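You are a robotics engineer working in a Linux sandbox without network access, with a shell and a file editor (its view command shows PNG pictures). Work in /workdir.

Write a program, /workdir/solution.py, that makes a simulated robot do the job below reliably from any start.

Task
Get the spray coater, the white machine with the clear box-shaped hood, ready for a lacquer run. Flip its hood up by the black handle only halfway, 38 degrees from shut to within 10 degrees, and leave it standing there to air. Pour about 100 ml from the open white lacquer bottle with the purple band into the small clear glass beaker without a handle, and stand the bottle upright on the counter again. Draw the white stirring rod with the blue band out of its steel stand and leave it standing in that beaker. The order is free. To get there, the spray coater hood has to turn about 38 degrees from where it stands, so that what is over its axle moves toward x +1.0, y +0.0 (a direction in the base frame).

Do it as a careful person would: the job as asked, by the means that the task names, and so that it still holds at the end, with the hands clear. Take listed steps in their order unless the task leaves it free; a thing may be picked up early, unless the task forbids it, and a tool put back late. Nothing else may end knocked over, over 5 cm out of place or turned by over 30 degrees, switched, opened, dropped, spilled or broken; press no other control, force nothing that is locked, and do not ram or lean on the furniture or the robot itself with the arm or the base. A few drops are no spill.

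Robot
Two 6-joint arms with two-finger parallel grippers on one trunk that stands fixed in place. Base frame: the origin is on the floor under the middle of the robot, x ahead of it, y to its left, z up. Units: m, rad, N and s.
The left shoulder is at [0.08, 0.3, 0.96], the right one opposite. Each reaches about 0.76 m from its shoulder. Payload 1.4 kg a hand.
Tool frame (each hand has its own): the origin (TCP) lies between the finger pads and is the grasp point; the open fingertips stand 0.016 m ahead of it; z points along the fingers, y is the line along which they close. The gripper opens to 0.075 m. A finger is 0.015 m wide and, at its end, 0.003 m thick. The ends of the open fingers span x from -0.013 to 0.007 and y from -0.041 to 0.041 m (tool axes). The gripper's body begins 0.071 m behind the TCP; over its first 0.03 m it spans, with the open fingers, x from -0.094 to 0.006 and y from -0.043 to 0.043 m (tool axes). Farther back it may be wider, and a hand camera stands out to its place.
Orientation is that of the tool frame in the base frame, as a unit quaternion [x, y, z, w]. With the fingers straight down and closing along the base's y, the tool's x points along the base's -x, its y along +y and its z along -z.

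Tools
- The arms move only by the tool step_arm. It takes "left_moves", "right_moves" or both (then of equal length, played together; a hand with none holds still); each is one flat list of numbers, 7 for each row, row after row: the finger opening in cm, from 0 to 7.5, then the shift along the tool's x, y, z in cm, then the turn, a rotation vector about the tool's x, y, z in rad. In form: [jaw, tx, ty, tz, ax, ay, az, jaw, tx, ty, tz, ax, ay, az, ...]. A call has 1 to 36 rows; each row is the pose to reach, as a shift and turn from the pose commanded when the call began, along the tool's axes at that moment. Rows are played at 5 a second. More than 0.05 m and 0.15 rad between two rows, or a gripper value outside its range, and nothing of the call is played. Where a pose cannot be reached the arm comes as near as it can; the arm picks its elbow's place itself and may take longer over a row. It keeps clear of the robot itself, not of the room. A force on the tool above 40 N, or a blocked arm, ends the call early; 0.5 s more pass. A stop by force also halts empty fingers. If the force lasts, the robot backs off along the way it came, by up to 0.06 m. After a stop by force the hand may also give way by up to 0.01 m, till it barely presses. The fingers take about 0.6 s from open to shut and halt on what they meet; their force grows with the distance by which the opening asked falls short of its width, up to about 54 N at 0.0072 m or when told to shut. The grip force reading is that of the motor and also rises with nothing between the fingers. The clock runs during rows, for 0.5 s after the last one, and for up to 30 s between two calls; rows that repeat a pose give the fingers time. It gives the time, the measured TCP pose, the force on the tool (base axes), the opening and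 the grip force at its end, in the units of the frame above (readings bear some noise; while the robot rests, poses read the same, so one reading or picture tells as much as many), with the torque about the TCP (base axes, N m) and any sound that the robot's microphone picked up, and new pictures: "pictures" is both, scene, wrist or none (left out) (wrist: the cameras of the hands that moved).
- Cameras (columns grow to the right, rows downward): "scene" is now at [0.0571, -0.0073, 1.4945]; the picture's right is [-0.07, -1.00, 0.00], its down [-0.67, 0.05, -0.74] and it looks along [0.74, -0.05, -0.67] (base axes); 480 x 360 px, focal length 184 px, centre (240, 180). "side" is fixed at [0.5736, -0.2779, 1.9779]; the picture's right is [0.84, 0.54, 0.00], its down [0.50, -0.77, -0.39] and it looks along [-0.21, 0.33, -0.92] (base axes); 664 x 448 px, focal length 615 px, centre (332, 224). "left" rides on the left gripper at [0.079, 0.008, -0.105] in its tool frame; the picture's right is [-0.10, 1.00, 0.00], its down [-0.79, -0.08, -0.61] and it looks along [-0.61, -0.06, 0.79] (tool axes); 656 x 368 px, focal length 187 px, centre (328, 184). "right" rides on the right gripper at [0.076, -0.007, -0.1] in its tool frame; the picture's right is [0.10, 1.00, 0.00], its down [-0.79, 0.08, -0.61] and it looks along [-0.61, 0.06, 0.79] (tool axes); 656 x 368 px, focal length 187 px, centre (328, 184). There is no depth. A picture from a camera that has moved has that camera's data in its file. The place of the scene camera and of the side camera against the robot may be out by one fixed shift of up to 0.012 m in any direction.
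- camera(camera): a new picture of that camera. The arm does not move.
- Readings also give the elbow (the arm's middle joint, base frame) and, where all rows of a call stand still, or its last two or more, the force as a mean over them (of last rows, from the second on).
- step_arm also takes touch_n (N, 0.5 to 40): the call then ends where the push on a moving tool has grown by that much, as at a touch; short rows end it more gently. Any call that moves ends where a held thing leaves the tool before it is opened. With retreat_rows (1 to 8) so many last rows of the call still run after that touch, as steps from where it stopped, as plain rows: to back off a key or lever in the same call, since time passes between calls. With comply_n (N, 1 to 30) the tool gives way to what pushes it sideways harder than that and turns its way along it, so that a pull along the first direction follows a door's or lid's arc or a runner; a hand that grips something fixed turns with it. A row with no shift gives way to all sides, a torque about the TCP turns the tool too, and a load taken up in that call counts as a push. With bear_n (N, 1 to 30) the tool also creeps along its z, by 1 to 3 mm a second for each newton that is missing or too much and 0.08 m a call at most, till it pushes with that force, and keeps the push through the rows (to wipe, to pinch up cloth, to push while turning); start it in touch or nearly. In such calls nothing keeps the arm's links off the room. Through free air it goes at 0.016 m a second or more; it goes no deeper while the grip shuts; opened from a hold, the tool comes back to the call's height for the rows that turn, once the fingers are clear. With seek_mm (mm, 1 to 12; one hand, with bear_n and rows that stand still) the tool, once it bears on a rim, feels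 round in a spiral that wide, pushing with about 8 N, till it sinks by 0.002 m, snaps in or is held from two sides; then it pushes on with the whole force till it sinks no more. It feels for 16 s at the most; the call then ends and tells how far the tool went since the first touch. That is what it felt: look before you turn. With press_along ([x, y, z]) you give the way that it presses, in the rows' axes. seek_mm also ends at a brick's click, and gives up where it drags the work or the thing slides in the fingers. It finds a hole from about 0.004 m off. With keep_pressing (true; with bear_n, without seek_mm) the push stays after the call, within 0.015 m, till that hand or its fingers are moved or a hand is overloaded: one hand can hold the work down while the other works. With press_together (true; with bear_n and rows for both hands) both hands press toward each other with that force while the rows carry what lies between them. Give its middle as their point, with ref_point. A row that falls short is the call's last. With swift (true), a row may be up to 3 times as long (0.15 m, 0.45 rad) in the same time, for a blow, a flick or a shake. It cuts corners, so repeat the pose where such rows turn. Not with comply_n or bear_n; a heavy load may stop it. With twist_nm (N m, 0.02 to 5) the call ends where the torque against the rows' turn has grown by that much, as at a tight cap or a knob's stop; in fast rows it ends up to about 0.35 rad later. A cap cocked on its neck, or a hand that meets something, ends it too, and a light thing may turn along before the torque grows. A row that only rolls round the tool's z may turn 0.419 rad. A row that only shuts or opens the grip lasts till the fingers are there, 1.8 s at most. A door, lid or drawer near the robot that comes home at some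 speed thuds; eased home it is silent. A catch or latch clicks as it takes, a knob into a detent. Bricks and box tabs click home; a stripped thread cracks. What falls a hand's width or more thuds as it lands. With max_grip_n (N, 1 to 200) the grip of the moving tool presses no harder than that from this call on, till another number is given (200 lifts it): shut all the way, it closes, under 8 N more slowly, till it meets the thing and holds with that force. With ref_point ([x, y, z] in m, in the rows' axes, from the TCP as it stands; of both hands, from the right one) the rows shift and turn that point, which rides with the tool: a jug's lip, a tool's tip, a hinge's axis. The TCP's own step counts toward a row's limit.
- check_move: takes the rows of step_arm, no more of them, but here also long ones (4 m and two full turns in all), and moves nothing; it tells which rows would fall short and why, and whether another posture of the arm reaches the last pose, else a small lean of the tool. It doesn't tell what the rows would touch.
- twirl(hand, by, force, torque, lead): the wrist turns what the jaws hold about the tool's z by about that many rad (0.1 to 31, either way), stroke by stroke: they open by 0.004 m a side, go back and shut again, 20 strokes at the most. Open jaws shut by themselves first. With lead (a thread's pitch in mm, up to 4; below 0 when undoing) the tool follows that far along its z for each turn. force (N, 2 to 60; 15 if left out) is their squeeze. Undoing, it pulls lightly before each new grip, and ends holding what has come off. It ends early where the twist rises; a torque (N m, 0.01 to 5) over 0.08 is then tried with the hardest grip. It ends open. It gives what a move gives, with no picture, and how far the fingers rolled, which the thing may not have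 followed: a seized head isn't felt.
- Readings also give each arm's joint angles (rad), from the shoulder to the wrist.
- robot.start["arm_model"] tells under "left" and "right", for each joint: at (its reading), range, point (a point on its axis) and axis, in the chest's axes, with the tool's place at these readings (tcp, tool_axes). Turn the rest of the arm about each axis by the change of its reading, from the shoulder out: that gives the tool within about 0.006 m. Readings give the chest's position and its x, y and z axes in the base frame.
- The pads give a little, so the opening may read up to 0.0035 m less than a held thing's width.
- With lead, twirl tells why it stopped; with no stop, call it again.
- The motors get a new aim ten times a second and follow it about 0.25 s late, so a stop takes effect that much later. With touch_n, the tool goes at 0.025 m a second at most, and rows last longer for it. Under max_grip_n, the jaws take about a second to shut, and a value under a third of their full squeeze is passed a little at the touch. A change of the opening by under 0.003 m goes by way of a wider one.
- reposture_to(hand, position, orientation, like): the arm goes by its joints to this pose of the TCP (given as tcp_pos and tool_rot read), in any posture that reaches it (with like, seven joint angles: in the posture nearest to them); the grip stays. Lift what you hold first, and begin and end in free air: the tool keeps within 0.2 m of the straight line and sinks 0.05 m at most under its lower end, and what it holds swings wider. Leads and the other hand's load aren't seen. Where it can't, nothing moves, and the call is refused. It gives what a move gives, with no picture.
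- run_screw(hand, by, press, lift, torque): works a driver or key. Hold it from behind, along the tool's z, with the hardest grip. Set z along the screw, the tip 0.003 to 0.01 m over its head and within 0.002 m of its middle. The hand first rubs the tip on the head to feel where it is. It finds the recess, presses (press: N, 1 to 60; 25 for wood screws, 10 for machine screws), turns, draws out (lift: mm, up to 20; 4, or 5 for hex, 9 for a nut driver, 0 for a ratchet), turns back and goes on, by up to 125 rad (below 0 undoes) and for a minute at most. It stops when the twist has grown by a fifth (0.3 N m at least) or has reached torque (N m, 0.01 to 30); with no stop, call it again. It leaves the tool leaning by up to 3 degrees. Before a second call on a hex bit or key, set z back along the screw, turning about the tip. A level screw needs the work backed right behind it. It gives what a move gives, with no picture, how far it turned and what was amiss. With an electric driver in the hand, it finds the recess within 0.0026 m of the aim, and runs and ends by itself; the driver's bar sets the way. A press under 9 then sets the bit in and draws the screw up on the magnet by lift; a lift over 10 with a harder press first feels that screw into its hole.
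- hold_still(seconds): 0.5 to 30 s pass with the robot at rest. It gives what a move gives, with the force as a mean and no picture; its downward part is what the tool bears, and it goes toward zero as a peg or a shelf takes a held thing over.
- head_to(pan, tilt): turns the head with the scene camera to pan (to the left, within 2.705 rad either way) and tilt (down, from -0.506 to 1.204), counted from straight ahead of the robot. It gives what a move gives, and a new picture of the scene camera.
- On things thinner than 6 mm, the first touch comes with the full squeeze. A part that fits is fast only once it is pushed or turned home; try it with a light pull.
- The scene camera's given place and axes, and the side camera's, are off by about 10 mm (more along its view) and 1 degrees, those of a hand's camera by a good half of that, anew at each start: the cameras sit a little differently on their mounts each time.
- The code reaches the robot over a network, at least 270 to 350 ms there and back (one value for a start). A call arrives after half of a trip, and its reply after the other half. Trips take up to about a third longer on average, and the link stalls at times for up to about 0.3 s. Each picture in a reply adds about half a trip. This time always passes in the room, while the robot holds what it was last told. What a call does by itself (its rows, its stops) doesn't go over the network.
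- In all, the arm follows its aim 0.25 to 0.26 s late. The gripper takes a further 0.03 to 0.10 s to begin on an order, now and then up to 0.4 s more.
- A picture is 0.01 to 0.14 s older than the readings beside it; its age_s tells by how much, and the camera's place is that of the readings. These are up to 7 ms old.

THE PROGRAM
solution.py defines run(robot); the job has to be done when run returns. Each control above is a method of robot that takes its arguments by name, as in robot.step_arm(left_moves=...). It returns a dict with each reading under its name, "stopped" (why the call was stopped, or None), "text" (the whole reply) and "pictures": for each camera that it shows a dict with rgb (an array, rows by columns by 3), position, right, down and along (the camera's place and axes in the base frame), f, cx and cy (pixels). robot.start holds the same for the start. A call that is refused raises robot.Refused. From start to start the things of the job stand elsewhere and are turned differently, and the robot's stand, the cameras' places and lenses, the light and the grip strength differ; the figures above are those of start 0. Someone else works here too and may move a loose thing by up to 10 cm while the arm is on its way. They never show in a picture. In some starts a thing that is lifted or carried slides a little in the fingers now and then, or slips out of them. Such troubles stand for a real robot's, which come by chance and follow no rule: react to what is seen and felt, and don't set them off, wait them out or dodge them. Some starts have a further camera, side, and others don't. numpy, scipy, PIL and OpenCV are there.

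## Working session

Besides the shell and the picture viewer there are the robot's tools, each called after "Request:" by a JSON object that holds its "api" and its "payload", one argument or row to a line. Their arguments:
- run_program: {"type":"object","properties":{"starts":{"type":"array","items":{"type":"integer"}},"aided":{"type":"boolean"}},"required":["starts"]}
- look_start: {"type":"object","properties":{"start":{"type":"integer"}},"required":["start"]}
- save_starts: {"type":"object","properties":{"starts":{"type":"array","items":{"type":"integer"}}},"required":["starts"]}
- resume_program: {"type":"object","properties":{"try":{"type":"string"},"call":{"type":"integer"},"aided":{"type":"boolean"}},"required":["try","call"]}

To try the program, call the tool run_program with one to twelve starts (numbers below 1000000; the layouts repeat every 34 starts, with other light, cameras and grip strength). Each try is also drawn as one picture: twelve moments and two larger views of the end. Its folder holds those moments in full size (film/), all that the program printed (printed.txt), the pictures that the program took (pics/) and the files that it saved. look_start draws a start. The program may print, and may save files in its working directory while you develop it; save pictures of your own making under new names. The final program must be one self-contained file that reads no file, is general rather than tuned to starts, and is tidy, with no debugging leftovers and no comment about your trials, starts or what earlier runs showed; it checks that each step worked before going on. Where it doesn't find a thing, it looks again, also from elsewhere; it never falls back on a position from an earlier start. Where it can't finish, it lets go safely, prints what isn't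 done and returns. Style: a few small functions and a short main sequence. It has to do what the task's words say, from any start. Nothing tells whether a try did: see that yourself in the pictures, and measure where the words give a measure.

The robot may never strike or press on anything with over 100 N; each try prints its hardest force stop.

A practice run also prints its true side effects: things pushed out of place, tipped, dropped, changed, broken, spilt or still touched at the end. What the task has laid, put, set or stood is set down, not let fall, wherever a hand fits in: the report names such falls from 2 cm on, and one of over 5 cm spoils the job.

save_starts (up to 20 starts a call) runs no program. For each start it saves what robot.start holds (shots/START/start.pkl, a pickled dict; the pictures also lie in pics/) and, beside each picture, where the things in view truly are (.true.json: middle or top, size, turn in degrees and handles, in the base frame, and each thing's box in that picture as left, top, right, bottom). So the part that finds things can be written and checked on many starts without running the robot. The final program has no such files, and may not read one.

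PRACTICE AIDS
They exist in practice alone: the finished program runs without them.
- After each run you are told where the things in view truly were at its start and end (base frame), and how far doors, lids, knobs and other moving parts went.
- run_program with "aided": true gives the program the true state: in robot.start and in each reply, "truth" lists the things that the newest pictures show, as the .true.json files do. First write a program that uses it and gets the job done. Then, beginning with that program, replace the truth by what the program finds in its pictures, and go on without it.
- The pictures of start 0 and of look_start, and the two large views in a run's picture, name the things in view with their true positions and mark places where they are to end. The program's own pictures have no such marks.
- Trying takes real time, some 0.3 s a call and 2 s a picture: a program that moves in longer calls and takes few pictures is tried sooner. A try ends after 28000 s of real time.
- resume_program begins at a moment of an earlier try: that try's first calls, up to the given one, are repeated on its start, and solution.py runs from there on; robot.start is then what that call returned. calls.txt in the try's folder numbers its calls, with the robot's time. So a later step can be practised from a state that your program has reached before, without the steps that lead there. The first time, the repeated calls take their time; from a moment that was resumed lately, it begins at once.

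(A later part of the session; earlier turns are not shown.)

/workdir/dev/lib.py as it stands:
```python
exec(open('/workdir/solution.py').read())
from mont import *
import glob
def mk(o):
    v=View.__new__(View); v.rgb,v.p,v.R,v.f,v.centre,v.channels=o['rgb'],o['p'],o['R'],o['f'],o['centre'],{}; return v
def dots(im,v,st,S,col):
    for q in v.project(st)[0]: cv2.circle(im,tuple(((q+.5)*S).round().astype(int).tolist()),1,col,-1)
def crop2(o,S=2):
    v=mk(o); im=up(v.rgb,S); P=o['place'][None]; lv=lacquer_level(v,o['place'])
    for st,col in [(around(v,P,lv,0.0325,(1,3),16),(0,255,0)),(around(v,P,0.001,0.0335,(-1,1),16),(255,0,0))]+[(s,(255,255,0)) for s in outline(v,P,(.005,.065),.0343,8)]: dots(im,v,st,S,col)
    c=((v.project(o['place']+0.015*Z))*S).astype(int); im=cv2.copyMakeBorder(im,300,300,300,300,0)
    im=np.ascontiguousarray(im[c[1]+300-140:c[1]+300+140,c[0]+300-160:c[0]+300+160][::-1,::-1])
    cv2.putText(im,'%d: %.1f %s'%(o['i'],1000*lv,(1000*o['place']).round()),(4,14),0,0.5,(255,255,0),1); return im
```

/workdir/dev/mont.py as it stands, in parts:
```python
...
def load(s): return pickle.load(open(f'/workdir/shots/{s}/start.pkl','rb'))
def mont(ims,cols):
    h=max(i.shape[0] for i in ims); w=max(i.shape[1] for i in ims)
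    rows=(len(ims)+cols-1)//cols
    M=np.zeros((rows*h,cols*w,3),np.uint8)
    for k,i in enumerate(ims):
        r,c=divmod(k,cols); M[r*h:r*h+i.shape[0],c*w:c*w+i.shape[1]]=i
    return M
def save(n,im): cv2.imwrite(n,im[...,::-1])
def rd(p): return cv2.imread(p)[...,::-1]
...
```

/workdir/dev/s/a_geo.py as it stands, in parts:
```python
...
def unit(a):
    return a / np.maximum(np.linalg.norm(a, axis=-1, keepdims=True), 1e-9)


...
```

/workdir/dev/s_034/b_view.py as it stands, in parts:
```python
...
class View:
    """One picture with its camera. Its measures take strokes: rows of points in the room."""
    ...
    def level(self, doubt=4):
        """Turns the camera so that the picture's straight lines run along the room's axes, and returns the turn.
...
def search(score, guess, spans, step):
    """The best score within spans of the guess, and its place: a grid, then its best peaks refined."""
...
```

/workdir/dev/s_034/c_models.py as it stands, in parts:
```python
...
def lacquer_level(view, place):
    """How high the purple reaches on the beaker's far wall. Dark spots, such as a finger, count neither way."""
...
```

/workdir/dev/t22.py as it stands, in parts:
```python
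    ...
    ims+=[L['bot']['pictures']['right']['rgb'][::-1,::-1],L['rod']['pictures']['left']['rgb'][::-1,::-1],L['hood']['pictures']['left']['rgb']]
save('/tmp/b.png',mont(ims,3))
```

```bash
cd /workdir/dev; cat > /tmp/lv35.py <<'EOF'
import sys; sys.path.insert(0,'/workdir/dev')
from lib import *
import json,os
def pic(p):
    c=json.load(open(p[:-4]+'.json')); c['rgb']=np.ascontiguousarray(rd(p)); return c
ims=[]
for run in sorted(glob.glob('/workdir/runs/035_*')):
    allp=sorted(glob.glob(run+'/pics/*.png'))
    wr=[p for p in allp if 'left' in os.path.basename(p) or 'right' in os.path.basename(p)]
    p=wr[-2]; c=pic(p); v=View(c); v.level(8)
    # guess: in front of the camera at counter height
    a=unit(v.R[:,2]*(1,1,0))
    guess=np.r_[(v.p+0.25*a)[:2],0.9]
    s,pl=search(partial(beaker_score,v),guess,(0.14,0.12,0.03),0.004)
    s,pl=search(partial(beaker_score,v),pl,(0.02,0.02,0.02),0.002)
    lv=lacquer_level(v,pl)
    print(os.path.basename(run),os.path.basename(p),round(s,2),pl.round(3),'level %.1f mm = %.0f ml'%(1000*lv,100+3.3*(1000*lv-31.5)))
    o=dict(rgb=v.rgb,p=v.p,R=v.R,f=v.f,centre=v.centre,place=pl,i=int(run.split('start')[-1]))
    ims.append(crop2(o,4))
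save('/tmp/a.png',mont(ims,4))
EOF
python /tmp/lv35.py
```

```text
035_start148618 128_left.png 0.41 [0.562 0.01  0.901] level 35.0 mm = 112 ml
035_start166722 139_left.png 0.47 [0.409 0.089 0.903] level 32.5 mm = 103 ml
035_start28218 142_left.png 0.51 [0.559 0.141 0.894] level 32.0 mm = 102 ml
035_start324931 156_left.png 0.5 [0.559 0.041 0.907] level 32.0 mm = 102 ml
035_start419204 141_left.png 0.57 [ 0.5   -0.102  0.907] level 31.0 mm = 98 ml
035_start46769 118_left.png 0.53 [0.452 0.002 0.905] level 32.0 mm = 102 ml
035_start628677 167_left.png 0.53 [0.506 0.018 0.901] level 31.5 mm = 100 ml
035_start718298 176_left.png 0.44 [0.558 0.125 0.896] level 31.5 mm = 100 ml
035_start742494 122_left.png 0.5 [0.514 0.035 0.861] level 30.5 mm = 97 ml
035_start764514 138_left.png 0.49 [0.462 0.013 0.909] level 32.0 mm = 102 ml
035_start832864 125_left.png 0.51 [0.584 0.083 0.863] level 30.5 mm = 97 ml
035_start960182 121_left.png 0.59 [0.454 0.111 0.909] level 32.0 mm = 102 ml
```

View /tmp/a.png

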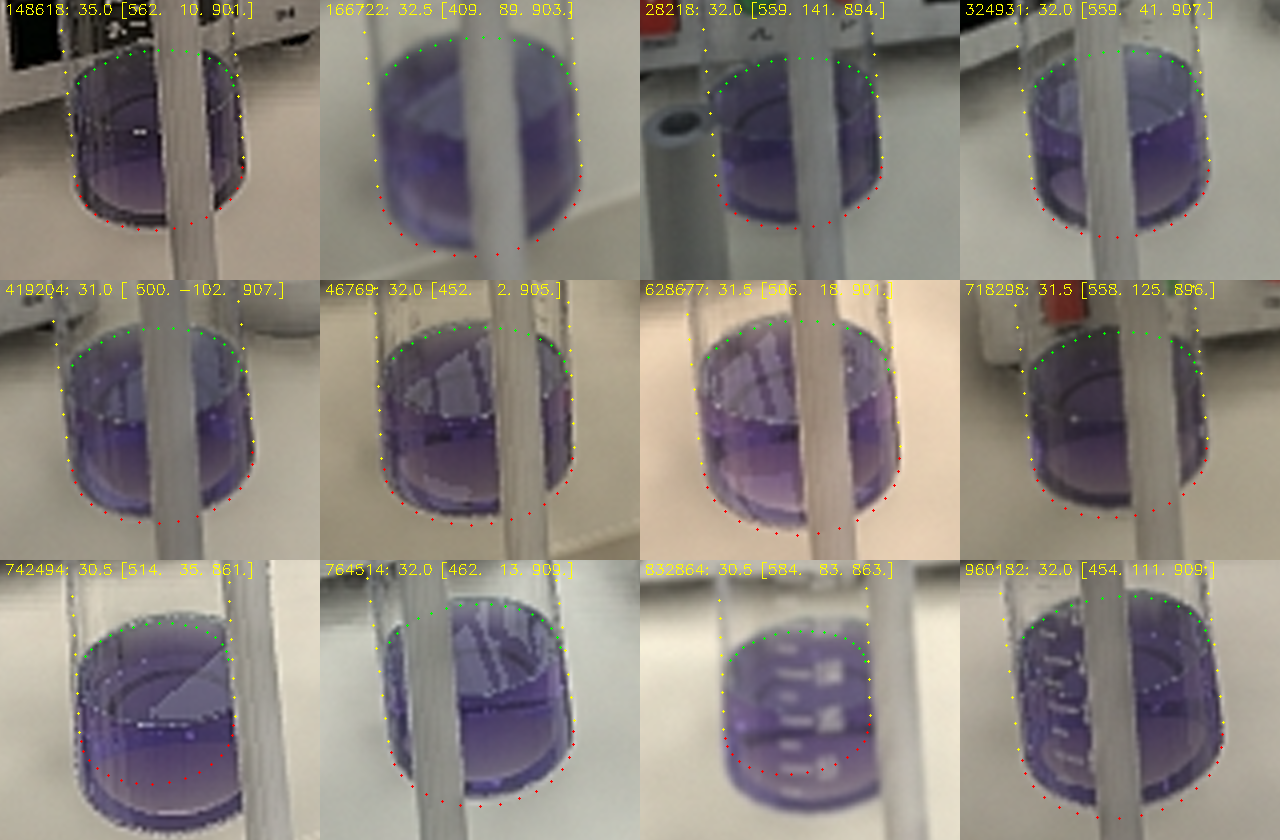

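```bash
cd /workdir/dev; cat > /tmp/lv35b.py <<'EOF'
import sys; sys.path.insert(0,'/workdir/dev')
from lib import *
import json,os
def pic(p):
    c=json.load(open(p[:-4]+'.json')); c['rgb']=np.ascontiguousarray(rd(p)); return c
ims=[]
for run in sorted(glob.glob('/workdir/runs/035_*')):
    if not run.endswith(('742494','832864','148618','764514')): continue
    allp=sorted(glob.glob(run+'/pics/*.png'))
    wr=[p for p in allp if 'left' in os.path.basename(p) or 'right' in os.path.basename(p)]
    p=wr[-2]; c=pic(p); v=View(c); v.level(8)
    a=unit(v.R[:,2]*(1,1,0))
    guess=np.r_[(v.p+0.25*a)[:2],0.9]
    s,pl=search(partial(beaker_score,v),guess,(0.14,0.12,0),0.003)
    s,pl=search(partial(beaker_score,v),pl,(0.012,0.012,0.006),0.002)
    lv=lacquer_level(v,pl)
    print(os.path.basename(run),os.path.basename(p),round(s,2),pl.round(3),'level %.1f mm = %.0f ml'%(1000*lv,100+3.3*(1000*lv-31.5)))
    o=dict(rgb=v.rgb,p=v.p,R=v.R,f=v.f,centre=v.centre,place=pl,i=int(run.split('start')[-1]))
    ims.append(crop2(o,4))
save('/tmp/a.png',mont(ims,4))
ims=[]
for run in sorted(glob.glob('/workdir/runs/035_*')):
    allp=sorted(glob.glob(run+'/pics/*.png'))
    # longest run of wrist pictures between two head pictures is the pour; its last picture is the put-down look
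    groups=[[]]
    for p in allp:
        if 'scene' in p or 'side' in p: groups.append([])
        else: groups[-1].append(p)
    g=max(groups,key=len)
    p=g[-2]; c=pic(p); v=View(c); v.level(8)
    print(os.path.basename(run),os.path.basename(p),v.p.round(3),v.R[:,2].round(2))
    im=np.ascontiguousarray(c['rgb']); cv2.putText(im,run.split('start')[-1]+' '+os.path.basename(p),(4,14),0,0.5,(255,255,0),1); ims.append(im)
save('/tmp/b.png',mont(ims,3))
EOF
python /tmp/lv35b.py
```

```text
035_start148618 128_left.png 0.41 [0.562 0.01  0.901] level 35.0 mm = 112 ml
035_start742494 122_left.png 0.46 [0.439 0.048 0.902] level 30.5 mm = 97 ml
035_start764514 138_left.png 0.49 [0.462 0.013 0.909] level 32.0 mm = 102 ml
035_start832864 125_left.png 0.38 [0.508 0.074 0.898] level 33.5 mm = 107 ml
035_start148618 097_right.png [ 0.39  -0.09   1.078] [ 0.47  0.88 -0.02]
035_start166722 108_right.png [0.236 0.117 1.075] [ 0.91  0.41 -0.02]
035_start28218 110_right.png [ 0.412 -0.007  1.072] [ 0.93  0.33 -0.15]
035_start324931 120_right.png [ 0.367 -0.044  1.074] [ 0.57  0.82 -0.02]
035_start419204 110_right.png [ 0.331 -0.117  1.074] [ 0.76  0.65 -0.01]
035_start46769 087_right.png [0.301 0.105 1.06 ] [ 1.    0.02 -0.02]
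035_start628677 124_right.png [ 0.364 -0.095  1.081] [0.98 0.18 0.12]
035_start718298 137_left.png [ 0.422 -0.004  1.08 ] [ 0.98  0.18 -0.01]
035_start742494 091_right.png [ 0.321 -0.094  1.087] [ 0.96  0.25 -0.15]
035_start764514 088_right.png [ 0.297 -0.068  1.078] [ 0.55  0.84 -0.02]
035_start832864 094_right.png [ 0.339 -0.079  1.075] [ 0.98  0.18 -0.09]
035_start960182 091_right.png [ 0.332 -0.04   1.079] [ 0.92  0.33 -0.22]
```

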